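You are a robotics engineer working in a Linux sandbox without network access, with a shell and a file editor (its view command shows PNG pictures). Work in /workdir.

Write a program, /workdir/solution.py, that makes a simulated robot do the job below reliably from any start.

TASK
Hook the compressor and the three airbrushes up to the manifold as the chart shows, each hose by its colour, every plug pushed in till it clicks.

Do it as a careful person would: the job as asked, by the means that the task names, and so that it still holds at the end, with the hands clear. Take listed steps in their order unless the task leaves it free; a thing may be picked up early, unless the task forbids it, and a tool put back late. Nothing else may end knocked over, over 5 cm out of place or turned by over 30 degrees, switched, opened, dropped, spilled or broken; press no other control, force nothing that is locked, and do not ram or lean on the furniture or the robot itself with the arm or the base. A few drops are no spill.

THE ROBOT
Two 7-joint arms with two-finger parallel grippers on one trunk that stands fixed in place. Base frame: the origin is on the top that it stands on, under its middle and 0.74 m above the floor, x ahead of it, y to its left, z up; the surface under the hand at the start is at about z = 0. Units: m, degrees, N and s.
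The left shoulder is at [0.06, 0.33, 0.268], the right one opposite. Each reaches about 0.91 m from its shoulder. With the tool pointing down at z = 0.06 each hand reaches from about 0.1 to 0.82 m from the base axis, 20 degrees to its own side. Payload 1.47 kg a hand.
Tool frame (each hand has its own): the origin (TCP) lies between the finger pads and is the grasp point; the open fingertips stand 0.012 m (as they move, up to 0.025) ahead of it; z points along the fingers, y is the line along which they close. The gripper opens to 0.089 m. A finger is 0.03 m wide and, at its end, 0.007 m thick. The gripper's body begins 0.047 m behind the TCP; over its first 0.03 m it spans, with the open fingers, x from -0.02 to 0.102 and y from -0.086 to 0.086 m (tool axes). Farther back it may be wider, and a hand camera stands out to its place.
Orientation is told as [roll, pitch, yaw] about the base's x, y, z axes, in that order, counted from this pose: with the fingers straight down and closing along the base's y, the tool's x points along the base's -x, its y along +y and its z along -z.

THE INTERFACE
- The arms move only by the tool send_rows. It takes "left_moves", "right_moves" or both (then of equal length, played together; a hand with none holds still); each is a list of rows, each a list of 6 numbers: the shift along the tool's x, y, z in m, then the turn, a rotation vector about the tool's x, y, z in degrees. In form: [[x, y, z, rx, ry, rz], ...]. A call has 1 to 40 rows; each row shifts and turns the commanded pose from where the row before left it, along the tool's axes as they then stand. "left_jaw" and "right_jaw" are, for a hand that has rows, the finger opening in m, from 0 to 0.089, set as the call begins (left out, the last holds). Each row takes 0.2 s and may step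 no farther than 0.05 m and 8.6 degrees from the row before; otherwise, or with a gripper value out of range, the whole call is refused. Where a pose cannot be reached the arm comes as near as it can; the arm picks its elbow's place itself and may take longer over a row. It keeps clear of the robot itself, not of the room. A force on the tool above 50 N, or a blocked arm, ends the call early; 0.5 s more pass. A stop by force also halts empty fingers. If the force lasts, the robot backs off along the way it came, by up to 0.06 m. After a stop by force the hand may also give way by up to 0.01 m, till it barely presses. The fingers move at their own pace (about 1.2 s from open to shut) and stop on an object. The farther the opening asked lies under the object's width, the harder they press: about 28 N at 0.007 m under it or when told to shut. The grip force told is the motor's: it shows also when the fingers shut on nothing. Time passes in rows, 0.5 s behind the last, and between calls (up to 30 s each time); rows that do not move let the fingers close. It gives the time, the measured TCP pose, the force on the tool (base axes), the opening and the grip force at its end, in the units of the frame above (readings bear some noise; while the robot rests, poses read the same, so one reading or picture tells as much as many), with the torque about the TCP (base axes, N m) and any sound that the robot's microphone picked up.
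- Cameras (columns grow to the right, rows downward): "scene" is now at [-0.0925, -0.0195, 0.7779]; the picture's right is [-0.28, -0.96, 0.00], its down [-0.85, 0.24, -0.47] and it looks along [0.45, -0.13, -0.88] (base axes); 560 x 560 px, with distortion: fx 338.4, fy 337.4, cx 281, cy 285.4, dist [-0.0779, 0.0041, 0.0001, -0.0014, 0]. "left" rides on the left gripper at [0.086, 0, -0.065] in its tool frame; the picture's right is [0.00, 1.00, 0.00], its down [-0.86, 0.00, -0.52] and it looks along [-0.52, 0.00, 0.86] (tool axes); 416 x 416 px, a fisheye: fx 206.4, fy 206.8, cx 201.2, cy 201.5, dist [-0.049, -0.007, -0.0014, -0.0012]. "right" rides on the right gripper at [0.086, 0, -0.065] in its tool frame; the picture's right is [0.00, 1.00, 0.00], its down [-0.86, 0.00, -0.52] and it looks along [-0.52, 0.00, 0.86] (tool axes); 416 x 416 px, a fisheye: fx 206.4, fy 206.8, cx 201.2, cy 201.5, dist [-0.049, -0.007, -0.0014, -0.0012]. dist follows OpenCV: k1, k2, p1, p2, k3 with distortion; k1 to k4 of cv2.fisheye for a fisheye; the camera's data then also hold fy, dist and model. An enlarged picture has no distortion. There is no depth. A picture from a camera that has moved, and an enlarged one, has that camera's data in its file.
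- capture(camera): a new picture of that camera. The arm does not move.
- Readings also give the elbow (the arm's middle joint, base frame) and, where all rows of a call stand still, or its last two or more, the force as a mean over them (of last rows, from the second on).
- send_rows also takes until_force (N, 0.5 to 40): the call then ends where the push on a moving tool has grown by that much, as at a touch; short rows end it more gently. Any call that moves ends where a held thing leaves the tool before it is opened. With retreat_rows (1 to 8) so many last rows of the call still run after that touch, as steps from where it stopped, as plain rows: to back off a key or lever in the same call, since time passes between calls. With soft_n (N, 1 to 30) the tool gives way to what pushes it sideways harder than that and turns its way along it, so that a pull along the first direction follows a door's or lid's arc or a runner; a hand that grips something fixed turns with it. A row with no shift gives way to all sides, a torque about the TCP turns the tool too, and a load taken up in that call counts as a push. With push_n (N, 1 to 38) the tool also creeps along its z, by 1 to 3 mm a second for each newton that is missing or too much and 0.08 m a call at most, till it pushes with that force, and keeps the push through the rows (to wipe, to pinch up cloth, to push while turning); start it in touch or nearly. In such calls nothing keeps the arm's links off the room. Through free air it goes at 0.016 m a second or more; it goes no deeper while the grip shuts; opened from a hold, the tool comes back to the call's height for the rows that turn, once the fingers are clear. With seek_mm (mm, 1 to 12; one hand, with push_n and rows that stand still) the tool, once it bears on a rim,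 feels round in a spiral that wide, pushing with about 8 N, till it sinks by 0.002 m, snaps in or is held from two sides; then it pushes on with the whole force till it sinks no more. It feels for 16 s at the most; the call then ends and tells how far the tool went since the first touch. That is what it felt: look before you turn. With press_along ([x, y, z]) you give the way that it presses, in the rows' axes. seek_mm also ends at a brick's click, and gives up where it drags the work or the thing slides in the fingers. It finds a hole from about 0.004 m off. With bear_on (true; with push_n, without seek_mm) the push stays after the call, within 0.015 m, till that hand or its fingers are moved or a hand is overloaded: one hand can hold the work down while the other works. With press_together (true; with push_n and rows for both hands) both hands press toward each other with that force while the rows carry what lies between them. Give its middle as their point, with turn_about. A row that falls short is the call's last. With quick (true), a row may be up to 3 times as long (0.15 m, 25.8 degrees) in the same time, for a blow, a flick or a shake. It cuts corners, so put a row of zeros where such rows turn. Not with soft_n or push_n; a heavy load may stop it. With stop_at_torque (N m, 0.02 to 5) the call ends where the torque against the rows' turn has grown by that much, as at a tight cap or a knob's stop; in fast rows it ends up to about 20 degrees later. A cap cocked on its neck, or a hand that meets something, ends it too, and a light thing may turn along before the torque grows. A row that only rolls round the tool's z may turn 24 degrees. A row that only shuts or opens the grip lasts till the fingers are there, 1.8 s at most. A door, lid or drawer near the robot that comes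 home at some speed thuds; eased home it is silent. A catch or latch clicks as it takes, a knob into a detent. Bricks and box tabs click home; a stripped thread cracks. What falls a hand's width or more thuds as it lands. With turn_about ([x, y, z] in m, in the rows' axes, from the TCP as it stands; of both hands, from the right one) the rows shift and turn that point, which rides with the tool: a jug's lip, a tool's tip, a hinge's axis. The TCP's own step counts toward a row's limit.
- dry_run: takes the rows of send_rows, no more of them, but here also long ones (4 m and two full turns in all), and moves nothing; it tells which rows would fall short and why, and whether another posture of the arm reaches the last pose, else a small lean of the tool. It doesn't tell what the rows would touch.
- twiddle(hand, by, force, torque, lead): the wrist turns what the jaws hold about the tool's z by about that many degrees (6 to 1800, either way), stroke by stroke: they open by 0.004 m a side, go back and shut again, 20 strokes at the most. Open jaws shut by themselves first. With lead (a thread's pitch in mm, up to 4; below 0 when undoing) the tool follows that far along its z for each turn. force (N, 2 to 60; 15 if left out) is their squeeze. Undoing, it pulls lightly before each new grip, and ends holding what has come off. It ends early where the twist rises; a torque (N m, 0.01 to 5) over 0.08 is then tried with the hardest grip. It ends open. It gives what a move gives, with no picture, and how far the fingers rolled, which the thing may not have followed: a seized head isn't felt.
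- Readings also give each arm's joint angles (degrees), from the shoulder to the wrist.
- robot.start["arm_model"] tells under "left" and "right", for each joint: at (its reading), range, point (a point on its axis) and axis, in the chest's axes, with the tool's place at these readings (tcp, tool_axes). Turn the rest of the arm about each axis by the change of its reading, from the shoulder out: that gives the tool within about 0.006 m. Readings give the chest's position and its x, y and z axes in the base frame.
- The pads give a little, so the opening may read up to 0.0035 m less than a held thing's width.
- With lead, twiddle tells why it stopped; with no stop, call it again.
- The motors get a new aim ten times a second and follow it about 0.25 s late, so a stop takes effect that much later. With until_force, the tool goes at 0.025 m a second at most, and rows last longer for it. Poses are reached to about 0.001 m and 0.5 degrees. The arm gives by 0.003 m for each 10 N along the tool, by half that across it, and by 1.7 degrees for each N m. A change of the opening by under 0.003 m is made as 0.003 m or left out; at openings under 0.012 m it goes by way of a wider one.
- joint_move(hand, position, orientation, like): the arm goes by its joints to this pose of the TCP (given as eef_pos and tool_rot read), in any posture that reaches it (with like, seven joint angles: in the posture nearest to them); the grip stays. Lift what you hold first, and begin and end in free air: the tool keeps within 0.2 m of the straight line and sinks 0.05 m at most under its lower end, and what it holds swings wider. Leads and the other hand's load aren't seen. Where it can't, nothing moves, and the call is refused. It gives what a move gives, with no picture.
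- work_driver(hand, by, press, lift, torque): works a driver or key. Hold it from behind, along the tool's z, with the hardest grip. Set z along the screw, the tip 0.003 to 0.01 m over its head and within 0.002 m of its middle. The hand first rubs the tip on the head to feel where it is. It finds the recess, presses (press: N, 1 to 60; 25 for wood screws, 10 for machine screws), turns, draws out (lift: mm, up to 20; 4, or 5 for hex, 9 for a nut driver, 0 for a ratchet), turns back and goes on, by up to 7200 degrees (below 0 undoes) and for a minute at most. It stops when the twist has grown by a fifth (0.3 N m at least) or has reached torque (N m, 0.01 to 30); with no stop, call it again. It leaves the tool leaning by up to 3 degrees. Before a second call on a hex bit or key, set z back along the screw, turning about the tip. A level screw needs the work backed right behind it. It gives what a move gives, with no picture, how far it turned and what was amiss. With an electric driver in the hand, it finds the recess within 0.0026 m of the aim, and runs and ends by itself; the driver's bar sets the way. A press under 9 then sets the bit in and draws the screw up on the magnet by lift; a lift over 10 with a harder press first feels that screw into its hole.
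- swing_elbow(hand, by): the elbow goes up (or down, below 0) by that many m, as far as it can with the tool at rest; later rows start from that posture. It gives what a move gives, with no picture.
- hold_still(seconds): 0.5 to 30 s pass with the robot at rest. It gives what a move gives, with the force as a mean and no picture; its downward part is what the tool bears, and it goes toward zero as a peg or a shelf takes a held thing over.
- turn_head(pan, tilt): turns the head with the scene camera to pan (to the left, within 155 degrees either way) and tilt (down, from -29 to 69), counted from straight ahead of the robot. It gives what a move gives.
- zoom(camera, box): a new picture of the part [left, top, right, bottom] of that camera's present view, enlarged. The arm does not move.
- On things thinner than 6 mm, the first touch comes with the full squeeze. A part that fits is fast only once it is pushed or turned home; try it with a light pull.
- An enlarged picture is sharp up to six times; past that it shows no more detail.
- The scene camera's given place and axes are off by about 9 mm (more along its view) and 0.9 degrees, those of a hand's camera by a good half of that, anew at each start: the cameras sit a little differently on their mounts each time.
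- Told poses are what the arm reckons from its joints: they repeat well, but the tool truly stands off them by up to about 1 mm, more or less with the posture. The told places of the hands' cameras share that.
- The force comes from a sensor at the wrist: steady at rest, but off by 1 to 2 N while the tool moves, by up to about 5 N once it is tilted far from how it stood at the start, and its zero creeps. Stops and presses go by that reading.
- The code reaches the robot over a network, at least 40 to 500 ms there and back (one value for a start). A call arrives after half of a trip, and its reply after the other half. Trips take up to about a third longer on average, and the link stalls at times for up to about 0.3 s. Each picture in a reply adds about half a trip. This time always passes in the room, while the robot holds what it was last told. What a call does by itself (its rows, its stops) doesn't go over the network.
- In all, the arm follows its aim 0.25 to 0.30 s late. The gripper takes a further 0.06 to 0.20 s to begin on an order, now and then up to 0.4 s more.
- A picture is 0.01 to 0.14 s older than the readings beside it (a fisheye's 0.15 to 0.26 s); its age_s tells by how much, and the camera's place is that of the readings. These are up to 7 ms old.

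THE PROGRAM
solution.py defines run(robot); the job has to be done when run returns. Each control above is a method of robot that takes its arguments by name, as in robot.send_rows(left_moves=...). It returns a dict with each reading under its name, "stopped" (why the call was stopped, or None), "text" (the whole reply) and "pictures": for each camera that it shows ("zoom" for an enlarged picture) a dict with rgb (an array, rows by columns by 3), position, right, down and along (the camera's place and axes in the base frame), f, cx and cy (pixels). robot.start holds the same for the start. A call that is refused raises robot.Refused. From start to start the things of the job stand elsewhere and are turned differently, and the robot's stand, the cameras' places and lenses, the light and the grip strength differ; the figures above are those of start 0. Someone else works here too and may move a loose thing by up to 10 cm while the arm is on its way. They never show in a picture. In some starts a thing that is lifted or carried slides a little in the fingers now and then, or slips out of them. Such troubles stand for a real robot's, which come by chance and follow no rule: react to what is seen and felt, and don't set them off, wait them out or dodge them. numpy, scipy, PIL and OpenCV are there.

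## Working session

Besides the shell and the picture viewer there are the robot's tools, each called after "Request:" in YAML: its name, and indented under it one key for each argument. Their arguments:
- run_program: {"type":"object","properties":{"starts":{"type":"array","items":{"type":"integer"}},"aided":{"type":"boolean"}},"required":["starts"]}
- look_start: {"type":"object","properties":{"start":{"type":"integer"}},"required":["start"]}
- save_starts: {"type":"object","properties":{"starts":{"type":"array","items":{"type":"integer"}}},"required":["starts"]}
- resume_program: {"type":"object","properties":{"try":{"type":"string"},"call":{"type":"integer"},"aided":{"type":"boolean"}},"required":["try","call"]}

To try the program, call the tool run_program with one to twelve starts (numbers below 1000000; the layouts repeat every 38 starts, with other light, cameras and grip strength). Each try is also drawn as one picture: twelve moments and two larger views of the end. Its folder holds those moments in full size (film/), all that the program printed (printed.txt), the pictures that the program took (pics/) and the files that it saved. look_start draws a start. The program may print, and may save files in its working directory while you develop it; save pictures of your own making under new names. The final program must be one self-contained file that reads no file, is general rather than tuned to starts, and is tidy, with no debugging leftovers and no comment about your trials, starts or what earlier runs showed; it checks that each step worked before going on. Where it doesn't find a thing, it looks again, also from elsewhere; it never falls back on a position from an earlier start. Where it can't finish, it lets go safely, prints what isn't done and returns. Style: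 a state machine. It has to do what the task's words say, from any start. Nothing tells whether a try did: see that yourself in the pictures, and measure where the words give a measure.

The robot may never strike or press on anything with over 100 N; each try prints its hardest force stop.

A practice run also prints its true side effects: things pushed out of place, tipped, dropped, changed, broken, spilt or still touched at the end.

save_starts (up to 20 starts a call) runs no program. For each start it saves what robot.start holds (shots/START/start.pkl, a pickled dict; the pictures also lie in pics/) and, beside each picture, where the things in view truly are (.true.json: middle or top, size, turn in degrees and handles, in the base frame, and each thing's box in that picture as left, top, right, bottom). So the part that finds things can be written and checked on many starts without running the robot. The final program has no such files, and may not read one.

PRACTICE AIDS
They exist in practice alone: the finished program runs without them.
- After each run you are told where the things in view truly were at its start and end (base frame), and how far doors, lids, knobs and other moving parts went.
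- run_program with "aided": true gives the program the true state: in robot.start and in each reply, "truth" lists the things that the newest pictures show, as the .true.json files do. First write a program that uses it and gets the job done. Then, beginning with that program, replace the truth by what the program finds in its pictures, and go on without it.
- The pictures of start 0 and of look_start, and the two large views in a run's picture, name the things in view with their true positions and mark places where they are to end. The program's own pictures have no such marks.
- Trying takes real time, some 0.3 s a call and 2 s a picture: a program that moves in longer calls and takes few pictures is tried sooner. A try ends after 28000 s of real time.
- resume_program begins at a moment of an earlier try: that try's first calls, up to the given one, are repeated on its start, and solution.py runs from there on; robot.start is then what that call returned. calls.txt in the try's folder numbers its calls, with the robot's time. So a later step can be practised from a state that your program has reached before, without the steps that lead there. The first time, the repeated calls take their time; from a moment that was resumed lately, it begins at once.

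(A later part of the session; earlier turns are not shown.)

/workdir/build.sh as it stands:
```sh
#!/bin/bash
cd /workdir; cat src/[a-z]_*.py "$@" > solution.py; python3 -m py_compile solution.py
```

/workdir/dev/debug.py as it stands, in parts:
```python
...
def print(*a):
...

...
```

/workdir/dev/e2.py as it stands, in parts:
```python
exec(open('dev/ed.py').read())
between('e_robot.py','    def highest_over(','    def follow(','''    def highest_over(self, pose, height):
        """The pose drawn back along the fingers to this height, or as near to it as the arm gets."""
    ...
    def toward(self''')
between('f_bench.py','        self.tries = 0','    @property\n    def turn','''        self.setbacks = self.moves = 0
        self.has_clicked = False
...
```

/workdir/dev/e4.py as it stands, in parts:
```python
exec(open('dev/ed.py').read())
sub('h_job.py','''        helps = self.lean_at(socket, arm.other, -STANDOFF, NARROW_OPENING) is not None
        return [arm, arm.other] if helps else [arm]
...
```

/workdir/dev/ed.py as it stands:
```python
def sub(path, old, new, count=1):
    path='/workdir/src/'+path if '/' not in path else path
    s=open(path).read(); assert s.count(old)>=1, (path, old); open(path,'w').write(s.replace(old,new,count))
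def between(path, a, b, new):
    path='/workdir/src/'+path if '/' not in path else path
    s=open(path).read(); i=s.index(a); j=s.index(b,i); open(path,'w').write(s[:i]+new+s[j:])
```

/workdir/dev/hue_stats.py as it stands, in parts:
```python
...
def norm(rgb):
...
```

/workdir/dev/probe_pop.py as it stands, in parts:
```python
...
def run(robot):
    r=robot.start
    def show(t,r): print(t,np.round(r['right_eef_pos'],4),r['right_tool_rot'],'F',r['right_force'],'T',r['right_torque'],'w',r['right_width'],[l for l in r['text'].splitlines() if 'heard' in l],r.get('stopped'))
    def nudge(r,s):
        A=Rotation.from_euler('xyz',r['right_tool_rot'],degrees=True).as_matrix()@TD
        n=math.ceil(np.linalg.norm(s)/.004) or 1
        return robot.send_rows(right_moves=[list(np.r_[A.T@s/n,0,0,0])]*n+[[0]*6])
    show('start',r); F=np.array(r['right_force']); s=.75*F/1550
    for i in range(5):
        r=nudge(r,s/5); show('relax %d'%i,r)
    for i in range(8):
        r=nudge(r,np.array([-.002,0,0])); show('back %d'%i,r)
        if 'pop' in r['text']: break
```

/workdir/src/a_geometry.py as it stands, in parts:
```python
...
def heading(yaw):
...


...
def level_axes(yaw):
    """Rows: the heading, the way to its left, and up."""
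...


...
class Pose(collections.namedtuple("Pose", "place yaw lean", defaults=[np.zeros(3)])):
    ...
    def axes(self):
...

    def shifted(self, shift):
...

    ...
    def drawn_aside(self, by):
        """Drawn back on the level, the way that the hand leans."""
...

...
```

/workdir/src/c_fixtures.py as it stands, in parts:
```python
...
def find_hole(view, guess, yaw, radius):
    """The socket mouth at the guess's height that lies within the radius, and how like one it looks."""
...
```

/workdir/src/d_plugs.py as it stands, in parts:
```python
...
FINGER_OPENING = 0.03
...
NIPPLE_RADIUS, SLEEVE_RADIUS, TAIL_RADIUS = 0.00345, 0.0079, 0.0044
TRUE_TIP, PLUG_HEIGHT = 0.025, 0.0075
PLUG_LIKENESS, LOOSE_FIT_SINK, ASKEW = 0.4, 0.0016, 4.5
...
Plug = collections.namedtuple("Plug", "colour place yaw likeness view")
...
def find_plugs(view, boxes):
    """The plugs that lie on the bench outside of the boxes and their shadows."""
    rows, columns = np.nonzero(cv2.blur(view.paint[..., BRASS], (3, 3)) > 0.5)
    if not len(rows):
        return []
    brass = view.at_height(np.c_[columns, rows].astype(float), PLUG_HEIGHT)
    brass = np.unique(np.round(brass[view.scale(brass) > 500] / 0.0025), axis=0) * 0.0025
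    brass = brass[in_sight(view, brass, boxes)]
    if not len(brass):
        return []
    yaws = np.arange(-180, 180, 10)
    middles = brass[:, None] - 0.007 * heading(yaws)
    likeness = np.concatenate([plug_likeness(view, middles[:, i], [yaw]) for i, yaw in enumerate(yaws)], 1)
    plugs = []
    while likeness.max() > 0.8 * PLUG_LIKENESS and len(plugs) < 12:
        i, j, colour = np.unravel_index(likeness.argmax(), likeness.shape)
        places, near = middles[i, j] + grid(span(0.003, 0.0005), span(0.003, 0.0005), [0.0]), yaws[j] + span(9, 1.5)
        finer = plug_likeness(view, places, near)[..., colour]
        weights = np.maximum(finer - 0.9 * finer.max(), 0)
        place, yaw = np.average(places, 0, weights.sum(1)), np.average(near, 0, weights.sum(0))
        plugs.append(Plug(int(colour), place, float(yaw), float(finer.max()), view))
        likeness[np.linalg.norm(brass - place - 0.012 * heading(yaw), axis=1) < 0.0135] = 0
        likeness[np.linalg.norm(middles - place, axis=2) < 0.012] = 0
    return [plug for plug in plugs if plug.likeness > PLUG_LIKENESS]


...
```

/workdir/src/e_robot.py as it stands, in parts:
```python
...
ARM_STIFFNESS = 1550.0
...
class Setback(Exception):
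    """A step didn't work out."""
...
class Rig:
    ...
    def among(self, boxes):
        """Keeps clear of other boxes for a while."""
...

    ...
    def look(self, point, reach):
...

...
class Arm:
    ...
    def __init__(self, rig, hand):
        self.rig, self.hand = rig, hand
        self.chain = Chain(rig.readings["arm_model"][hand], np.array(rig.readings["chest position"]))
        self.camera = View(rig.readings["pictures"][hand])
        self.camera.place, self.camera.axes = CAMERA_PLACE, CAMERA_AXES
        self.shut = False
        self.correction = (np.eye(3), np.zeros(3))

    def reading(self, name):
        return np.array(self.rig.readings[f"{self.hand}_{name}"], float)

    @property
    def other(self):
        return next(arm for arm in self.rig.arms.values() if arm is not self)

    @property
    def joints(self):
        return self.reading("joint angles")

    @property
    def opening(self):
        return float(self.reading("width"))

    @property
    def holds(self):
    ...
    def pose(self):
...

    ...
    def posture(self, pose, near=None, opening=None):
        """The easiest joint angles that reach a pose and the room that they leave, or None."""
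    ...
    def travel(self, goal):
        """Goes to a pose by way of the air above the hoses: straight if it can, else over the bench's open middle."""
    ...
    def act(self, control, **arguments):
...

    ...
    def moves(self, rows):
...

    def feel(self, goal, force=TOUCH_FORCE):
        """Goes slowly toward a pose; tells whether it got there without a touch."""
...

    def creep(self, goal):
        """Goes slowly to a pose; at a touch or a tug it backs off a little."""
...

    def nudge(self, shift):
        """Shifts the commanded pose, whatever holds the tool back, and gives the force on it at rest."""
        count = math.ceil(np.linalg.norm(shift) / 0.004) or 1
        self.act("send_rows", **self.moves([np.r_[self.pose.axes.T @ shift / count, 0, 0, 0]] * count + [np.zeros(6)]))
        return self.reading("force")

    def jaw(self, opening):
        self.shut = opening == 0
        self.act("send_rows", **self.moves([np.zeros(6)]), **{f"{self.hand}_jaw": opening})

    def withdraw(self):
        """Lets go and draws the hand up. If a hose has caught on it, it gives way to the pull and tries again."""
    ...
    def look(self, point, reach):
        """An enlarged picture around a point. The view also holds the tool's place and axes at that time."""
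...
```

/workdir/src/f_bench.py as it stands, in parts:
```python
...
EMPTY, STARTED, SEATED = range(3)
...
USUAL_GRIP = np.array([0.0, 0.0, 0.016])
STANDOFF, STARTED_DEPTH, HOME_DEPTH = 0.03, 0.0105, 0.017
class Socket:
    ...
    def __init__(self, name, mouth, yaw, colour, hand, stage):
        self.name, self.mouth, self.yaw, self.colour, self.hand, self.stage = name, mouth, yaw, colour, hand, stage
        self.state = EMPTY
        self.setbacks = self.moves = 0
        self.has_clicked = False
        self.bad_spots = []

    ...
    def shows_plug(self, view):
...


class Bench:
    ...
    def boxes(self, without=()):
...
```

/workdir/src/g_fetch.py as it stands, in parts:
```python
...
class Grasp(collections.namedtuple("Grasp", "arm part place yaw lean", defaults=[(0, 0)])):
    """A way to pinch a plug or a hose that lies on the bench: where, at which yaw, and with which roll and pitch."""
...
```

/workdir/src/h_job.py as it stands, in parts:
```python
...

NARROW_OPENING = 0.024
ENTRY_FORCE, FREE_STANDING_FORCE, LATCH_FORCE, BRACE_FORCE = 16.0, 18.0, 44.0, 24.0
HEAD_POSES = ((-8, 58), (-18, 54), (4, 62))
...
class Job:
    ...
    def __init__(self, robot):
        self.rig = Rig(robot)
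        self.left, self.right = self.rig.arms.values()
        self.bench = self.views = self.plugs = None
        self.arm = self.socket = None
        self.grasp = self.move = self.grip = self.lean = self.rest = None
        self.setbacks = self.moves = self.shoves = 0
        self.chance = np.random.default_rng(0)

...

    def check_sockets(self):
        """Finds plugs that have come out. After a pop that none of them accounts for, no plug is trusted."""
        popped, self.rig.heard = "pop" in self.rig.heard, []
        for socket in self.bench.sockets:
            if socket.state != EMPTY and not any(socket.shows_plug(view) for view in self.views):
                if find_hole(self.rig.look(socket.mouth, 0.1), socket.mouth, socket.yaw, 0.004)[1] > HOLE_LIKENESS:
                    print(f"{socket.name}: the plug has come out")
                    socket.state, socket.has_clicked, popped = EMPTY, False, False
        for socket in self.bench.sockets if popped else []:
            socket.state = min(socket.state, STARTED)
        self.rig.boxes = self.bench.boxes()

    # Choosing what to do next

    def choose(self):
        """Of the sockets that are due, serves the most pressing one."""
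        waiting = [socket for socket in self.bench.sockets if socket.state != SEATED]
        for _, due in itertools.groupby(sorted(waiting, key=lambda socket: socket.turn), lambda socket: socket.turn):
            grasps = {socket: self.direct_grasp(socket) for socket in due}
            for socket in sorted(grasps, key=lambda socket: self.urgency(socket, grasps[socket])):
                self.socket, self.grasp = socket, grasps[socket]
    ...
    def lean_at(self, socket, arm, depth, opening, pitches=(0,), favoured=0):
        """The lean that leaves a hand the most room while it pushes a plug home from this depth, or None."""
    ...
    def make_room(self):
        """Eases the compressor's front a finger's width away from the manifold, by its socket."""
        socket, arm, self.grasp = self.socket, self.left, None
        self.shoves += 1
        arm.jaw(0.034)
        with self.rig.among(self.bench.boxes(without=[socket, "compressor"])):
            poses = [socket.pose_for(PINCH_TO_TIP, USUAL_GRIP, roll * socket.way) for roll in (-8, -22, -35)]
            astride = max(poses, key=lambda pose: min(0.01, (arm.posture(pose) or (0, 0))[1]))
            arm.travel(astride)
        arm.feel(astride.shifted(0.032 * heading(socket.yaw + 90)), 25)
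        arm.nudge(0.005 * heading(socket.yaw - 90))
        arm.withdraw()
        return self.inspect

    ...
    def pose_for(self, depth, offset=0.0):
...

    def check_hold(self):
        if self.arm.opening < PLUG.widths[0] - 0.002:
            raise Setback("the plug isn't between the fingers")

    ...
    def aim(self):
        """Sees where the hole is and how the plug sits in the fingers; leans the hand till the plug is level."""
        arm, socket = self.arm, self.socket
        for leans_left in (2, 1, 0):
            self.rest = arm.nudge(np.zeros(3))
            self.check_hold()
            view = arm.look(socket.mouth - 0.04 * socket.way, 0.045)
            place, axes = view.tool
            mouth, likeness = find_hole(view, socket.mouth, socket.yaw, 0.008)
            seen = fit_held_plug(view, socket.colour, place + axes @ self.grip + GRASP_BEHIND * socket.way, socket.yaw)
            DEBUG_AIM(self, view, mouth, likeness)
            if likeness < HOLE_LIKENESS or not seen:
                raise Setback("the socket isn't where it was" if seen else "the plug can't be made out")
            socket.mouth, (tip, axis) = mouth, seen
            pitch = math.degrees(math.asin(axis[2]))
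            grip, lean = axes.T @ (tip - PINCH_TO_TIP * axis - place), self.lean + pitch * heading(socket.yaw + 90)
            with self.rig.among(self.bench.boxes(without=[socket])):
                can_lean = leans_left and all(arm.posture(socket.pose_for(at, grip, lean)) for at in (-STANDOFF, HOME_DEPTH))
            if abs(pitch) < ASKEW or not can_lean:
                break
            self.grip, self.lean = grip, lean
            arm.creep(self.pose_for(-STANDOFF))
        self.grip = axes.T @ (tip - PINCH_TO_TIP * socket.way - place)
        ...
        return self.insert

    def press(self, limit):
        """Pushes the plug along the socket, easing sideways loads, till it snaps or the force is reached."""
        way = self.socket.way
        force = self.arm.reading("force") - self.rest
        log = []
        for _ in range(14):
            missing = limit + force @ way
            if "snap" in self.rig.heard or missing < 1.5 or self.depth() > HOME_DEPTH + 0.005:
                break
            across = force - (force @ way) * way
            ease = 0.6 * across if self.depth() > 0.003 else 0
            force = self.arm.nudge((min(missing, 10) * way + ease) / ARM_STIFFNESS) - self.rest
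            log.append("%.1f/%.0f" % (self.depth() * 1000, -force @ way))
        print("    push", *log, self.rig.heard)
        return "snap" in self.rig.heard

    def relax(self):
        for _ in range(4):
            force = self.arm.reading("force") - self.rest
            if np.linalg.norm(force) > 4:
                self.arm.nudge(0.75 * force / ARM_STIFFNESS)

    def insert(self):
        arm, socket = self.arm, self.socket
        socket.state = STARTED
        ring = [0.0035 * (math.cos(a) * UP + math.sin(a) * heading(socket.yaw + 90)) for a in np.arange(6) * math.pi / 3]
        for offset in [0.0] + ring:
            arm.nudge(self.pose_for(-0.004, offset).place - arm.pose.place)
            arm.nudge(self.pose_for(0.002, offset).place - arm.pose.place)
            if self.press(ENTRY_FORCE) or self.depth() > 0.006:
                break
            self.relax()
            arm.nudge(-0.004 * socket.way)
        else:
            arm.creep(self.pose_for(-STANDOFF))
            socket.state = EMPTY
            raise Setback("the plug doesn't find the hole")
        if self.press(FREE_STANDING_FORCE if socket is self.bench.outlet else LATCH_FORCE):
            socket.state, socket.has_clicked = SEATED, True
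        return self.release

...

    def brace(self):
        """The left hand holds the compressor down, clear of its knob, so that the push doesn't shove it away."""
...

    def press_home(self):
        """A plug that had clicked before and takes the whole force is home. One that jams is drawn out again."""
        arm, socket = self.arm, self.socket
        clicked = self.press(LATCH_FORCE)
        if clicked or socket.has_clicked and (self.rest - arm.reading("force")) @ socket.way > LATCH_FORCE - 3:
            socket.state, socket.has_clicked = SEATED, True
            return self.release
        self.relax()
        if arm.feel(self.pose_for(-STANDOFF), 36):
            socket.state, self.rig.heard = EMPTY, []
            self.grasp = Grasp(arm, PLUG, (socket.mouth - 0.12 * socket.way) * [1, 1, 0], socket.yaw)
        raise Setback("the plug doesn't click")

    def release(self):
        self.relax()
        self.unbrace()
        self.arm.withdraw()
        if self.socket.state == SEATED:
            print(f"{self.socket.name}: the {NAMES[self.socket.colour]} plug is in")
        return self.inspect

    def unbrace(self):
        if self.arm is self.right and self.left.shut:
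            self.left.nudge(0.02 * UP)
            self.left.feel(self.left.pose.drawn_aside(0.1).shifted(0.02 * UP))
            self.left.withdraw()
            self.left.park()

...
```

```bash
cd /workdir && python3 - <<'EOF'
s=open('dev/probe_pop.py').read()
s=s[:s.index("    show('start',r)")]+'''    show('start',r)
    for i in range(3):
        r=nudge(r,np.array([-.0115,0,-.007])/3); show('retrace %d'%i,r)
    for i in range(10):
        r=nudge(r,np.array([.0007,0,.0012])); show('up %d'%i,r)
        if 'pop' in r['text']: break
    for i in range(12):
        r=nudge(r,np.array([-.0012,0,-.002])); show('down %d'%i,r)
        if 'snap' in r['text'] or 'click' in r['text'] or r['right_force'][2]>34: break
    for i in range(4):
        F=np.array(r['right_force']); r=nudge(r,np.array([[.55,0,.27],[0,.4,0],[.27,0,.38]])@F*.0007); show('ease %d'%i,r)
    for i in range(10):
        r=nudge(r,np.array([-.0022,0,-.0011])); show('back %d'%i,r)
        if 'pop' in r['text']: break
'''
open('solution.py','w').write(s)
EOF
grep -h "push.*snap" runs/01[5-9]*/log.txt runs/021*/log.txt | awk '{n=0; for(i=2;i<=NF;i++) if($i ~ /\//){split($i,a,"/"); if(a[2]>n) n=a[2]}; print n}' | sort -n | uniq -c | tr '\n' ';'
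```

```text
      3 15;     11 16;     13 17;      7 18;      9 19;      3 20;      3 21;      1 22;      5 23;     15 24;      4 25;     14 26;      3 27;      5 28;      5 29;      3 30;      4 31;      3 32;      1 33;      1 35;      4 36;
```

Request:
resume_program:
  try: "021_start9"
  call: 521
  aided: true

```text
start 9: the program ran to its end; ended at 1034 s after 39 calls; force stops 0; side effects: air blue hose b is still touched; picture: runs/023_start9/film.png
truly, at the start (base frame, m): black airbrush hose middle [0.464, 0.061, 0.004]; black hose plug middle [0.47, 0.284, 0.007], turned -1.0 degrees; black hose plug middle [0.46, -0.161, 0.007], turned -1.0 degrees; pink airbrush hose middle [0.341, 0.034, 0.004]; pink hose plug middle [0.331, 0.332, 0.007], turned 2.0 degrees; pink hose plug middle [0.352, -0.264, 0.007], turned 2.0 degrees; blue airbrush hose middle [0.23, -0.011, 0.005]; blue hose plug middle [0.191, 0.279, 0.007], turned -8.0 degrees; blue hose plug middle [0.302, -0.297, 0.007], turned 6.0 degrees; teal airbrush hose middle [0.24, -0.052, 0.003]; teal hose plug middle [0.26, 0.29, 0.007], turned -3.0 degrees; teal hose plug middle [0.224, -0.394, 0.007], turned -3.0 degrees; pink airbrush middle [0.518, -0.22, 0.103], turned -90.0 degrees; blue airbrush middle [0.518, -0.305, 0.103], turned -90.0 degrees; teal airbrush middle [0.518, -0.39, 0.103], turned -90.0 degrees; hook-up chart middle [0.648, -0.134, 0.188], turned -90.0 degrees
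truly, at the end (base frame, m): black airbrush hose middle [0.372, 0.127, 0.035]; black hose plug middle [0.508, 0.164, 0.055], turned -78.0 degrees; black hose plug middle [0.464, 0.085, 0.055], turned -89.0 degrees; pink airbrush hose middle [0.316, -0.124, 0.039]; pink hose plug middle [0.464, -0.035, 0.055], turned -88.0 degrees; pink hose plug middle [0.464, -0.22, 0.093], turned 105.0 degrees; blue airbrush hose middle [0.303, -0.198, 0.035]; blue hose plug middle [0.464, -0.095, 0.055], turned -88.0 degrees; blue hose plug middle [0.437, -0.306, 0.08], turned 95.0 degrees; teal airbrush hose middle [0.236, -0.09, 0.013]; teal hose plug middle [0.464, 0.025, 0.055], turned -89.0 degrees; teal hose plug middle [0.209, -0.38, 0.007], turned 4.0 degrees; blue airbrush middle [0.518, -0.305, 0.103], turned -90.0 degrees; teal airbrush middle [0.518, -0.39, 0.103], turned -90.0 degrees; pink airbrush middle [0.518, -0.22, 0.103], turned -90.0 degrees; hook-up chart middle [0.648, -0.134, 0.188], turned -90.0 degrees
147 [] None
down 3 [ 0.4583 -0.3054  0.1129] [-0.2, 1.0, 0.1] F [-7.3, 0.1, -4.7] T [0.01, 0.27, 0.0] w 0.0147 [] None
down 4 [ 0.4582 -0.3055  0.1127] [-0.2, 0.7, 0.3] F [-8.6, 1.2, 0.0] T [0.07, 0.18, 0.03] w 0.0147 [] None
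down 5 [ 0.458  -0.3055  0.1125] [-0.1, 0.3, 0.2] F [-6.9, 0.4, 2.9] T [0.07, 0.07, 0.02] w 0.0147 [] None
down 6 [ 0.4579 -0.3055  0.1123] [-0.1, 0.1, 0.1] F [-7.9, -0.5, 8.0] T [0.05, -0.03, 0.0] w 0.0147 [] None
down 7 [ 0.4578 -0.3055  0.1121] [-0.1, -0.2, 0.0] F [-9.6, -1.2, 13.0] T [0.01, -0.1, -0.03] w 0.0147 [] None
down 8 [ 0.4578 -0.3055  0.1119] [-0.1, -0.5, 0.0] F [-9.6, -1.9, 14.6] T [0.02, -0.18, -0.04] w 0.0147 [] None
down 9 [ 0.4575 -0.3054  0.1115] [0.0, -0.6, 0.1] F [-9.0, -0.8, 17.4] T [0.07, -0.15, -0.02] w 0.0147 [] None
down 10 [ 0.4575 -0.3054  0.111 ] [0.0, -0.7, 0.1] F [-9.5, -1.1, 21.4] T [0.06, -0.12, 0.0] w 0.0147 [] None
down 11 [ 0.4577 -0.3055  0.1106] [0.0, -0.9, 0.1] F [-6.6, -1.8, 22.5] T [0.04, -0.16, -0.02] w 0.0147 [] None
ease 0 [ 0.4578 -0.3055  0.1106] [0.0, -0.7, 0.1] F [-2.9, -0.9, 10.8] T [0.08, -0.14, -0.01] w 0.0147 [] None
ease 1 [ 0.4579 -0.3055  0.1106] [0.0, -0.5, 0.1] F [-1.5, -0.3, 6.4] T [0.1, -0.09, 0.0] w 0.0147 [] None
ease 2 [ 0.4579 -0.3055  0.1107] [0.0, -0.3, 0.1] F [-2.2, 0.1, 4.7] T [0.11, -0.06, 0.02] w 0.0147 [] None
ease 3 [ 0.4579 -0.3055  0.1107] [0.0, -0.2, 0.2] F [1.6, 1.6, 2.1] T [0.11, -0.05, 0.05] w 0.0147 [] None
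back 0 [ 0.4578 -0.3055  0.1106] [0.0, -0.4, 0.2] F [5.4, 1.0, 1.7] T [0.11, -0.06, 0.05] w 0.0147 [] None
back 1 [ 0.4568 -0.3055  0.1106] [0.0, -0.7, 0.3] F [7.3, 2.0, 2.0] T [0.13, -0.15, 0.06] w 0.0147 [] None
back 2 [ 0.4544 -0.3056  0.1105] [0.0, -0.9, 0.2] F [6.5, 1.9, 4.6] T [0.1, -0.22, 0.06] w 0.0147 [] None
back 3 [ 0.4535 -0.3056  0.1103] [0.0, -1.1, 0.3] F [7.5, 2.5, 6.5] T [0.09, -0.26, 0.07] w 0.0147 [] None
back 4 [ 0.45   -0.3055  0.1103] [0.0, -1.1, 0.2] F [1.7, 1.6, 11.3] T [0.06, -0.34, 0.05] w 0.0147 [] None
back 5 [ 0.4436 -0.307   0.1027] [-0.2, 0.1, 0.1] F [-0.1, -0.1, 0.0] T [0.02, -0.01, 0.0] w 0.0147 [] None
back 6 [ 0.441  -0.3064  0.1022] [-0.1, 0.1, 0.1] F [-0.2, -0.7, -0.2] T [0.12, -0.03, 0.01] w 0.0147 [] None
back 7 [ 0.4392 -0.3061  0.1009] [-0.1, 0.0, 0.1] F [0.0, -0.4, 0.3] T [0.07, 0.02, 0.01] w 0.0147 [] None
back 8 [ 0.4371 -0.307   0.0998] [-0.1, 0.0, 0.1] F [0.1, 0.0, 0.4] T [0.0, 0.02, 0.0] w 0.0147 [] None
back 9 [ 0.4349 -0.3066  0.0988] [-0.1, 0.0, 0.1] F [0.0, -0.3, 0.2] T [0.06, 0.02, 0.0] w 0.0147 [] None
```

```bash
cd /workdir && head -20 runs/023_start9/printed.txt | cut -c1-150
```

```text
start [ 0.4584 -0.3053  0.1132] [-0.3, 2.2, 0.2] F [-26.4, -0.6, 0.3] T [0.08, 0.44, -0.01] w 0.0147 [] None
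retrace 0 [ 0.4585 -0.3054  0.113 ] [-0.3, 1.7, 0.3] F [-21.1, 0.2, 3.2] T [0.04, 0.33, 0.0] w 0.0147 [] None
retrace 1 [ 0.4583 -0.3054  0.1127] [-0.2, 1.0, 0.1] F [-14.3, -0.7, 3.2] T [0.01, 0.21, -0.02] w 0.0147 [] None
retrace 2 [ 0.4581 -0.3052  0.1123] [-0.2, 0.4, 0.2] F [-6.6, 0.5, 3.2] T [0.05, 0.09, 0.02] w 0.0147 [] None
up 0 [ 0.4582 -0.3053  0.1123] [-0.1, 0.4, 0.2] F [-8.0, 0.6, 2.1] T [0.07, 0.08, 0.02] w 0.0147 [] None
up 1 [ 0.4582 -0.3053  0.1124] [-0.1, 0.5, 0.2] F [-5.9, 1.0, -1.2] T [0.07, 0.15, 0.02] w 0.0147 [] None
up 2 [ 0.4583 -0.3053  0.1125] [-0.1, 0.7, 0.3] F [-6.8, 1.1, -2.7] T [0.08, 0.18, 0.03] w 0.0147 [] None
up 3 [ 0.4584 -0.3052  0.1127] [-0.2, 1.0, 0.2] F [-5.6, -0.2, -6.9] T [0.06, 0.27, 0.01] w 0.0147 [] None
up 4 [ 0.4584 -0.3052  0.1128] [-0.2, 1.2, 0.1] F [-5.8, 0.0, -8.7] T [0.06, 0.33, 0.0] w 0.0147 [] None
up 5 [ 0.4584 -0.3052  0.1128] [-0.2, 1.2, 0.1] F [-4.3, 0.4, -12.0] T [0.06, 0.3, 0.01] w 0.0147 [] None
up 6 [ 0.4585 -0.3052  0.1128] [-0.2, 1.3, 0.2] F [-5.3, 0.6, -13.4] T [0.07, 0.29, 0.01] w 0.0147 [] None
up 7 [ 0.4585 -0.3054  0.113 ] [-0.2, 1.5, 0.2] F [-6.3, 1.2, -14.9] T [0.06, 0.31, 0.01] w 0.0147 [] None
up 8 [ 0.4585 -0.3054  0.113 ] [-0.3, 1.5, 0.2] F [-4.2, 1.6, -18.1] T [0.08, 0.35, 0.02] w 0.0147 [] None
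up 9 [ 0.4586 -0.3054  0.1131] [-0.3, 1.7, 0.3] F [-5.5, 1.7, -19.4] T [0.11, 0.38, 0.02] w 0.0147 [] None
down 0 [ 0.4585 -0.3054  0.1131] [-0.3, 1.6, 0.3] F [-4.1, 1.6, -18.3] T [0.07, 0.42, 0.03] w 0.0147 [] None
down 1 [ 0.4585 -0.3054  0.113 ] [-0.3, 1.5, 0.2] F [-4.7, 1.0, -13.8] T [0.06, 0.38, 0.03] w 0.0147 [] None
down 2 [ 0.4584 -0.3054  0.113 ] [-0.2, 1.3, 0.2] F [-5.6, 0.4, -9.3] T [0.05, 0.35, 0.02] w 0.0147 [] None
down 3 [ 0.4583 -0.3054  0.1129] [-0.2, 1.0, 0.1] F [-7.3, 0.1, -4.7] T [0.01, 0.27, 0.0] w 0.0147 [] None
down 4 [ 0.4582 -0.3055  0.1127] [-0.2, 0.7, 0.3] F [-8.6, 1.2, 0.0] T [0.07, 0.18, 0.03] w 0.0147 [] None
down 5 [ 0.458  -0.3055  0.1125] [-0.1, 0.3, 0.2] F [-6.9, 0.4, 2.9] T [0.07, 0.07, 0.02] w 0.0147 [] None
```

```bash
cd /workdir && python3 - <<'EOF'
s=open('dev/probe_pop.py').read()
s=s[:s.index("    def show")]+'''    def show(t,r):
        T=[x for x in r.get('truth',[]) if x['name']=='blue hose plug' and x['centre'][1]<-.2]
        print(t,np.round(r['right_eef_pos'],4)[[0,2]],'F',r['right_force'],[l for l in r['text'].splitlines() if 'heard' in l],T[0]['centre'] if T else '')
'''+s[s.index("    def nudge"):s.index("    show('start',r)")]+'''    r=nudge(r,np.array([-.0135,0,-.0075])); show('retrace',r)
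    for i in range(16):
        F=np.array(r['right_force']); r=nudge(r,np.array([-.0012,0,-.0005])+F*[0,1,1]*.0002); show('back %d'%i,r)
        if r['right_eef_pos'][0]<.4545: break
    show('look',robot.capture(camera='right')|{k:r[k] for k in ('right_eef_pos','right_force')})
    for i in range(9):
        F=np.array(r['right_force']); r=nudge(r,np.array([.003,0,.001])+F*[0,1,1]*.0002); show('in %d'%i,r)
        if 'snap' in r['text']: break
'''
open('solution.py','w').write(s)
EOF
```

```text
(no output)
```

Request:
resume_program:
  try: "021_start9"
  call: 521
  aided: true

```text
start 9: the program ran to its end; ended at 1006 s after 18 calls; force stops 0; side effects: air brush blue is still touched; air blue hose b is still touched; picture: runs/024_start9/film.png
truly, at the start (base frame, m): black airbrush hose middle [0.464, 0.061, 0.004]; black hose plug middle [0.47, 0.284, 0.007], turned -1.0 degrees; black hose plug middle [0.46, -0.161, 0.007], turned -1.0 degrees; pink airbrush hose middle [0.341, 0.034, 0.004]; pink hose plug middle [0.331, 0.332, 0.007], turned 2.0 degrees; pink hose plug middle [0.352, -0.264, 0.007], turned 2.0 degrees; blue airbrush hose middle [0.23, -0.011, 0.005]; blue hose plug middle [0.191, 0.279, 0.007], turned -8.0 degrees; blue hose plug middle [0.302, -0.297, 0.007], turned 6.0 degrees; teal airbrush hose middle [0.24, -0.052, 0.003]; teal hose plug middle [0.26, 0.29, 0.007], turned -3.0 degrees; teal hose plug middle [0.224, -0.394, 0.007], turned -3.0 degrees; pink airbrush middle [0.518, -0.22, 0.103], turned -90.0 degrees; blue airbrush middle [0.518, -0.305, 0.103], turned -90.0 degrees; teal airbrush middle [0.518, -0.39, 0.103], turned -90.0 degrees; hook-up chart middle [0.648, -0.134, 0.188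], turned -90.0 degrees
truly, at the end (base frame, m): black airbrush hose middle [0.372, 0.127, 0.035]; black hose plug middle [0.508, 0.164, 0.055], turned -78.0 degrees; black hose plug middle [0.464, 0.085, 0.055], turned -89.0 degrees; pink airbrush hose middle [0.316, -0.124, 0.039]; pink hose plug middle [0.464, -0.035, 0.055], turned -88.0 degrees; pink hose plug middle [0.464, -0.22, 0.093], turned 105.0 degrees; blue airbrush hose middle [0.316, -0.197, 0.044]; blue hose plug middle [0.464, -0.095, 0.055], turned -88.0 degrees; blue hose plug middle [0.463, -0.305, 0.094], turned 84.0 degrees; teal airbrush hose middle [0.236, -0.09, 0.013]; teal hose plug middle [0.464, 0.025, 0.055], turned -89.0 degrees; teal hose plug middle [0.209, -0.38, 0.007], turned 4.0 degrees; blue airbrush middle [0.518, -0.305, 0.103], turned -90.0 degrees; teal airbrush middle [0.518, -0.39, 0.103], turned -90.0 degrees; pink airbrush middle [0.518, -0.22, 0.103], turned -90.0 degrees; hook-up chart middle [0.648, -0.134, 0.188], turned -90.0 degrees
retrace [0.4578 0.1123] F [-5.7, -0.1, 4.2] [] [0.46, -0.305, 0.093]
back 0 [0.4577 0.1122] F [-0.6, -0.2, 0.5] [] [0.46, -0.305, 0.093]
back 1 [0.4576 0.1121] F [3.3, -0.7, 0.7] [] [0.46, -0.305, 0.093]
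back 2 [0.457  0.1122] F [5.4, 0.4, -0.7] [] [0.459, -0.305, 0.093]
back 3 [0.4567 0.1121] F [5.7, 0.6, -0.7] [] [0.459, -0.305, 0.093]
back 4 [0.4564 0.1117] F [5.5, 0.2, 0.9] [] [0.458, -0.305, 0.093]
back 5 [0.4549 0.1117] F [5.7, -0.4, 0.8] [] [0.457, -0.305, 0.093]
back 6 [0.4536 0.1121] F [5.8, -0.7, 0.9] [] [0.456, -0.305, 0.093]
look [0.4536 0.1121] F [5.8, -0.7, 0.9] [] [0.456, -0.305, 0.093]
in 0 [0.4538 0.1123] F [0.6, -1.2, 3.0] [] [0.456, -0.305, 0.093]
in 1 [0.454  0.1125] F [-5.3, -0.4, 4.8] [] [0.456, -0.305, 0.093]
in 2 [0.4555 0.1126] F [-6.3, 0.9, 1.1] [] [0.457, -0.305, 0.093]
in 3 [0.4562 0.1128] F [-11.0, 0.0, 1.2] [] [0.458, -0.305, 0.094]
in 4 [0.4569 0.1129] F [-15.6, 0.5, 2.4] [] [0.459, -0.305, 0.094]
in 5 [0.4579 0.1128] F [-19.1, 0.8, 2.1] [] [0.459, -0.305, 0.094]
in 6 [0.4582 0.113 ] F [-22.8, -0.3, 0.2] [] [0.459, -0.305, 0.094]
in 7 [0.4591 0.1134] F [-28.5, 0.1, 1.0] [] [0.46, -0.305, 0.094]
in 8 [0.4614 0.1131] F [-29.1, 0.2, -0.5] [] [0.463, -0.305, 0.094]
```

```bash
cd /workdir && python3 - <<'EOF'
s=open('solution.py').read()
s=s[:s.index("    r=nudge(r,np.array([-.0135")]
s=s.replace("T[0]['centre'] if T else '')","T[0]['centre'] if T else '',[x['centre'] for x in r.get('truth',[]) if x['name']=='blue airbrush'])")
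s+='''    C=np.array([[.55,0,.27],[0,.4,0],[.27,0,.38]])*.001
    def toward(r,want,g=.7): return nudge(r,g*C@(np.array(r['right_force'])-want))
    for i in range(4):
        r=nudge(r,np.array([.004,0,.001])); show('in',r)
        if 'snap' in r['text']: break
    for i in range(3): r=toward(r,[0,0,0])
    show('free',r)
    for i in range(9):
        r=toward(r,np.array(r['right_force'])*[0,0,1]-[0,0,6],.8); show('up',r)
        if 'pop' in r['text']: break
    for i in range(14):
        r=nudge(r,np.array([-.0008,0,-.003])+np.array(r['right_force'])*[1,1,0]*.0003); show('down',r)
        if 'heard' in r['text'] or r['right_force'][2]>34: break
    for i in range(3): r=toward(r,[0,0,0])
    for i in range(9):
        r=toward(r,np.array(r['right_force'])*[1,0,0]+[6,0,0],.8); show('back',r)
        if 'pop' in r['text']: break
'''
open('solution.py','w').write(s)
EOF
```

```text
(no output)
```

Request:
resume_program:
  try: "021_start9"
  call: 521
  aided: true

```text
start 9: the program ran to its end; ended at 1026 s after 31 calls; force stops 0; side effects: air brush blue is still touched; air blue hose b is still touched; picture: runs/025_start9/film.png
truly, at the start (base frame, m): black airbrush hose middle [0.464, 0.061, 0.004]; black hose plug middle [0.47, 0.284, 0.007], turned -1.0 degrees; black hose plug middle [0.46, -0.161, 0.007], turned -1.0 degrees; pink airbrush hose middle [0.341, 0.034, 0.004]; pink hose plug middle [0.331, 0.332, 0.007], turned 2.0 degrees; pink hose plug middle [0.352, -0.264, 0.007], turned 2.0 degrees; blue airbrush hose middle [0.23, -0.011, 0.005]; blue hose plug middle [0.191, 0.279, 0.007], turned -8.0 degrees; blue hose plug middle [0.302, -0.297, 0.007], turned 6.0 degrees; teal airbrush hose middle [0.24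, -0.052, 0.003]; teal hose plug middle [0.26, 0.29, 0.007], turned -3.0 degrees; teal hose plug middle [0.224, -0.394, 0.007], turned -3.0 degrees; pink airbrush middle [0.518, -0.22, 0.103], turned -90.0 degrees; blue airbrush middle [0.518, -0.305, 0.103], turned -90.0 degrees; teal airbrush middle [0.518, -0.39, 0.103], turned -90.0 degrees; hook-up chart middle [0.648, -0.134, 0.188], turned -90.0 degrees
truly, at the end (base frame, m): black airbrush hose middle [0.372, 0.127, 0.035]; black hose plug middle [0.508, 0.164, 0.055], turned -78.0 degrees; black hose plug middle [0.464, 0.085, 0.055], turned -89.0 degrees; pink airbrush hose middle [0.316, -0.124, 0.038]; pink hose plug middle [0.464, -0.035, 0.055], turned -88.0 degrees; pink hose plug middle [0.464, -0.22, 0.093], turned 105.0 degrees; blue airbrush hose middle [0.305, -0.201, 0.033]; blue hose plug middle [0.464, -0.095, 0.055], turned -88.0 degrees; blue hose plug middle [0.44, -0.306, 0.08], turned 106.0 degrees; teal airbrush hose middle [0.236, -0.09, 0.013]; teal hose plug middle [0.464, 0.025, 0.055], turned -89.0 degrees; teal hose plug middle [0.209, -0.38, 0.007], turned 4.0 degrees; blue airbrush middle [0.505, -0.306, 0.101], turned -89.0 degrees; teal airbrush middle [0.518, -0.39, 0.103], turned -90.0 degrees; pink airbrush middle [0.518, -0.22, 0.103], turned -90.0 degrees; hook-up chart middle [0.648, -0.134, 0.188], turned -90.0 degrees
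in [0.4614 0.1131] F [-27.0, 0.7, -2.2] [] [0.463, -0.305, 0.094] [[0.518, -0.305, 0.103]]
in [0.4616 0.1132] F [-35.7, 1.0, 2.1] ['heard: snap'] [0.463, -0.305, 0.094] [[0.518, -0.305, 0.103]]
free [0.4607 0.1124] F [-0.8, -0.3, 0.0] [] [0.463, -0.305, 0.093] [[0.518, -0.305, 0.103]]
up [0.4607 0.1125] F [-2.4, 0.5, -1.6] [] [0.463, -0.305, 0.093] [[0.518, -0.305, 0.103]]
up [0.4608 0.1125] F [0.8, -1.7, -9.3] [] [0.463, -0.305, 0.093] [[0.518, -0.305, 0.103]]
up [0.4609 0.1127] F [-1.3, 1.5, -14.2] [] [0.463, -0.305, 0.093] [[0.518, -0.305, 0.103]]
up [0.4609 0.1129] F [0.3, -0.3, -17.5] [] [0.463, -0.305, 0.094] [[0.518, -0.305, 0.103]]
up [0.461 0.113] F [-2.3, -0.1, -20.6] [] [0.463, -0.305, 0.094] [[0.518, -0.305, 0.103]]
up [0.4666 0.1221] F [-0.1, -0.2, -1.2] ['heard: pop'] [0.469, -0.304, 0.103] [[0.525, -0.304, 0.11]]
down [0.4647 0.1182] F [-0.2, -0.4, -0.8] [] [0.467, -0.305, 0.099] [[0.523, -0.304, 0.107]]
down [0.4644 0.1163] F [-0.9, -0.3, 0.6] [] [0.466, -0.305, 0.097] [[0.523, -0.304, 0.105]]
down [0.4637 0.1153] F [-4.3, -0.3, 7.3] [] [0.466, -0.305, 0.096] [[0.522, -0.304, 0.104]]
down [0.4621 0.114 ] F [-8.1, -0.6, 13.7] [] [0.464, -0.305, 0.095] [[0.52, -0.305, 0.104]]
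down [0.4599 0.1121] F [-7.8, -0.4, 15.9] [] [0.462, -0.305, 0.093] [[0.518, -0.305, 0.104]]
down [0.4569 0.1093] F [-7.6, -0.4, 16.0] [] [0.459, -0.305, 0.091] [[0.514, -0.305, 0.104]]
down [0.4552 0.1077] F [-8.8, -1.0, 20.2] [] [0.458, -0.305, 0.089] [[0.512, -0.305, 0.103]]
down [0.4536 0.1065] F [-6.7, -0.2, 20.9] [] [0.456, -0.305, 0.088] [[0.511, -0.305, 0.103]]
down [0.4517 0.1038] F [-5.2, -1.0, 21.5] [] [0.455, -0.305, 0.086] [[0.509, -0.305, 0.102]]
down [0.451  0.1025] F [-4.1, -0.3, 22.9] [] [0.454, -0.305, 0.085] [[0.508, -0.305, 0.102]]
down [0.4501 0.1009] F [-8.2, -0.8, 28.9] [] [0.453, -0.305, 0.084] [[0.507, -0.305, 0.101]]
down [0.4489 0.0996] F [-6.3, -0.9, 31.5] [] [0.452, -0.305, 0.083] [[0.506, -0.305, 0.101]]
down [0.4485 0.0986] F [-6.8, -1.5, 34.3] [] [0.452, -0.304, 0.082] [[0.506, -0.305, 0.101]]
back [0.4515 0.1029] F [4.1, 0.2, 5.9] [] [0.454, -0.306, 0.086] [[0.509, -0.306, 0.102]]
back [0.4511 0.1027] F [10.9, 0.2, -0.7] [] [0.453, -0.306, 0.086] [[0.509, -0.305, 0.102]]
back [0.4498 0.102 ] F [14.5, 0.3, -1.5] [] [0.453, -0.306, 0.085] [[0.508, -0.305, 0.102]]
back [0.438 0.097] F [-0.1, -0.4, 0.0] ['heard: pop'] [0.44, -0.306, 0.08] [[0.505, -0.306, 0.101]]
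```

```bash
cd /workdir && cat > dev/e5.py <<'EOF'
exec(open('dev/ed.py').read())
# a slanting camera sees the plug's colours on its top, not on its axis
sub('d_plugs.py','''        plugs.append(Plug(int(colour), place, float(yaw), float(finer.max()), view))
''','''        sight = place - view.place
        parallax = PLUG_BULGE * (sight @ heading(yaw)) / -sight[2] * heading(yaw)
        plugs.append(Plug(int(colour), place - parallax, float(yaw), float(finer.max()), view))
''')
sub('d_plugs.py','TRUE_TIP, PLUG_HEIGHT = 0.025, 0.0075','TRUE_TIP, PLUG_HEIGHT, PLUG_BULGE = 0.025, 0.0075, 0.006')
# the arm keeps track of its aim while it presses
between('e_robot.py','    def nudge(self','    def jaw(','''    def settle(self):
        """Notes where the free hand rests and what its force sensor reads there."""
        self.act("send_rows", **self.moves([np.zeros(6)] * 2))
        self.aim, self.rest = self.pose, self.reading("force")

    def nudge(self, shift):
        """Shifts the aim of a hand that has settled, whatever holds the tool back."""
        count = math.ceil(np.linalg.norm(shift) / 0.004) or 1
        self.aim = self.aim.shifted(shift)
        self.act("send_rows", **self.moves([np.r_[self.aim.axes.T @ shift / count, 0, 0, 0]] * count + [np.zeros(6)]))

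    def relax(self):
        """Takes the load off by drawing the aim back to the tool. The arm sags under a push, so that isn't straight back."""
        for share in (0.7, 1.0):
            if np.linalg.norm(self.load) > 4:
                self.nudge(share * (self.pose.place - self.aim.place))

''')
sub('e_robot.py','''        self.shut = False
''','''        self.shut = False
        self.aim = self.rest = None
''')
sub('e_robot.py','''    @property
    def holds(self):''','''    @property
    def load(self):
        return self.reading("force") - self.rest

    @property
    def holds(self):''')
sub('f_bench.py','        self.has_clicked = False\n','        self.has_clicked = self.is_stiff = False\n')
sub('h_job.py','self.grasp = self.move = self.grip = self.lean = self.rest = None','self.grasp = self.move = self.grip = self.lean = None')
sub('h_job.py','''ENTRY_FORCE, FREE_STANDING_FORCE, LATCH_FORCE, BRACE_FORCE = 16.0, 18.0, 44.0, 24.0''','''ENTRY_FORCE, FREE_STANDING_FORCE, LATCH_FORCE, BRACE_FORCE, TRIAL_PULL = 16.0, 18.0, 44.0, 24.0, 11.0''')
sub('h_job.py','NARROW_OPENING = 0.024\n','NARROW_OPENING, TAIL_GRIP = 0.024, USUAL_GRIP - [0.024, 0, 0]\n')
between('h_job.py','    def check_sockets(','    # Choosing','''    def check_sockets(self):
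        """Finds plugs that have come out. After a pop that nothing in sight accounts for, each plug has to be tried."""
        popped, self.rig.heard = "pop" in self.rig.heard, []
        for socket in self.bench.sockets:
            if socket.state != EMPTY and not any(socket.shows_plug(view) for view in self.views):
                view = self.rig.look(socket.mouth, 0.1)
                popped = popped and socket.shows_plug(view)
                if find_hole(view, socket.mouth, socket.yaw, 0.004)[1] > HOLE_LIKENESS:
                    print(f"{socket.name}: the plug has come out")
                    socket.state, socket.has_clicked = EMPTY, False
        for socket in self.bench.sockets if popped else []:
            socket.state = min(socket.state, STARTED)
        self.rig.boxes = self.bench.boxes()

''')
sub('h_job.py','''        arm.nudge(0.005 * heading(socket.yaw - 90))
''','''        arm.feel(arm.pose.shifted(0.003 * heading(socket.yaw - 90)), 25)
''')
sub('h_job.py','''    def check_hold(self):
        if self.arm.opening < PLUG.widths[0] - 0.002:''','''    def check_hold(self, part=PLUG):
        if self.arm.opening < 0.85 * part.widths[0]:''')
sub('h_job.py','''            self.rest = arm.nudge(np.zeros(3))
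            self.check_hold()
            view''','''            arm.settle()
            self.check_hold()
            view''')
between('h_job.py','    def press(self','    def brace(','''    def press(self, limit):
        """Pushes the plug along the socket, or pulls it, easing sideways loads; till it snaps or the force is reached."""
        arm, way, start = self.arm, self.socket.way, self.depth()
        log = []
        for _ in range(14):
            missing = limit + arm.load @ way
            if "snap" in self.rig.heard or np.sign(limit) * missing < 1.5:
                break
            if not start - 0.003 < self.depth() < HOME_DEPTH + 0.005:
                break
            ease = 0.5 * (arm.load - (arm.load @ way) * way) if self.depth() > 0.003 else 0
            arm.nudge((np.clip(missing, -4, 9) * way + ease) / ARM_STIFFNESS)
            log.append("%.1f/%.0f,%.0f,%.0f" % (self.depth() * 1000, *(level_axes(self.socket.yaw) @ -arm.load)))
        print("    push", *log, self.rig.heard, "grip %.1f %.1f" % (arm.reading("grasp_force"), arm.opening * 1000))
        return "snap" in self.rig.heard

    def is_fast(self):
        """Tries the plug with a light pull."""
        self.arm.relax()
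        depth = self.depth()
        self.press(-TRIAL_PULL)
        self.arm.relax()
        return self.depth() > depth - 0.0015

    def insert(self):
        arm, socket = self.arm, self.socket
        socket.state = STARTED
        ring = [0.0035 * (math.cos(a) * UP + math.sin(a) * heading(socket.yaw + 90)) for a in np.arange(6) * math.pi / 3]
        for offset in [0.0] + ring:
            for depth in -0.004, 0.002:
                arm.nudge(self.pose_for(depth, offset).place - arm.aim.place)
            if self.press(ENTRY_FORCE) or self.depth() > 0.006:
                break
            arm.relax()
            arm.nudge(-0.004 * socket.way)
        else:
            arm.creep(self.pose_for(-STANDOFF))
            socket.state = EMPTY
            raise Setback("the plug doesn't find the hole")
        loose = socket is self.bench.outlet
        if self.press(FREE_STANDING_FORCE if loose else DEBUG_LATCH or LATCH_FORCE):
            return self.finish
        socket.is_stiff = not loose
        return self.release

    def regrip(self):
        """Takes a plug that sits in its socket but may not be home; at the compressor, with the right hand.

        A plug that is so stiff that the fingers slide on it is taken by its tapering tail.
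        """
        socket = self.socket
        loose = socket is self.bench.outlet
        self.arm = arm = self.right if loose else self.rig.arms[socket.hand]
        self.grip = TAIL_GRIP if socket.is_stiff else USUAL_GRIP
        depth = STARTED_DEPTH + 0.003 * socket.has_clicked
        for opening in FINGER_OPENING, NARROW_OPENING:
            self.lean = self.lean_at(socket, arm, depth + self.grip[0], opening, (0, -10, -20), 15 * loose)
            if self.lean is not None:
                break
        else:
            raise Setback(f"the {arm.hand} hand can't reach the plug")
        arm.jaw(opening)
        with self.rig.among(self.bench.boxes(without=[socket])):
            print("  regrip", socket.name, socket.is_stiff, self.lean.round(0), opening, arm.posture(self.pose_for(depth))[1])
            arm.travel(self.pose_for(depth))
        arm.settle()
        arm.jaw(0)
        if not arm.holds:
            socket.state = EMPTY
        self.check_hold(HOSE if socket.is_stiff else PLUG)
        arm.relax()
        if socket.has_clicked and self.is_fast():
            return self.finish
        return self.brace if loose else self.press_home

''')
between('h_job.py','    def press_home(','    def unbrace(','''    def press_home(self):
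        """A plug that doesn't click even when pushed by its tail is drawn out again."""
        arm, socket = self.arm, self.socket
        if self.press(LATCH_FORCE) or self.is_fast():
            return self.finish
        if socket.is_stiff and arm.feel(self.pose_for(-STANDOFF), TRIAL_PULL):
            socket.state, socket.has_clicked = EMPTY, False
            self.grasp = Grasp(arm, PLUG, (socket.mouth - 0.12 * socket.way) * [1, 1, 0], socket.yaw)
        socket.is_stiff = not socket.is_stiff
        raise Setback("the plug doesn't click")

    def finish(self):
        socket = self.socket
        socket.state, socket.has_clicked, socket.is_stiff = SEATED, True, False
        print(f"{socket.name}: the {NAMES[socket.colour]} plug is in")
        return self.release

    def release(self):
        self.arm.relax()
        print("    relaxed", self.arm.load.round())
        self.unbrace()
        self.arm.withdraw()
        return self.inspect

''')
sub('h_job.py','''            self.left.nudge(0.02 * UP)
            self.left.feel(self.left.pose.drawn_aside(0.1).shifted(0.02 * UP))
''','''            self.left.feel(self.left.pose.shifted(0.025 * UP), 35)
            self.left.feel(self.left.pose.drawn_aside(0.1).shifted(0.015 * UP))
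''')
EOF
python3 dev/e5.py && grep -n "nudge\|\.rest\|relax" src/*.py | cut -c1-150
```

```text
src/e_robot.py:85:        self.aim = self.rest = None
src/e_robot.py:105:        return self.reading("force") - self.rest
src/e_robot.py:239:        self.aim, self.rest = self.pose, self.reading("force")
src/e_robot.py:241:    def nudge(self, shift):
src/e_robot.py:247:    def relax(self):
src/e_robot.py:251:                self.nudge(share * (self.pose.place - self.aim.place))
src/h_job.py:335:        arm.nudge(self.pose_for(-0.012).place - place)
src/h_job.py:349:            arm.nudge((np.clip(missing, -4, 9) * way + ease) / ARM_STIFFNESS)
src/h_job.py:356:        self.arm.relax()
src/h_job.py:359:        self.arm.relax()
src/h_job.py:368:                arm.nudge(self.pose_for(depth, offset).place - arm.aim.place)
src/h_job.py:371:            arm.relax()
src/h_job.py:372:            arm.nudge(-0.004 * socket.way)
src/h_job.py:408:        arm.relax()
src/h_job.py:457:        self.arm.relax()
src/h_job.py:458:        print("    relaxed", self.arm.load.round())
```

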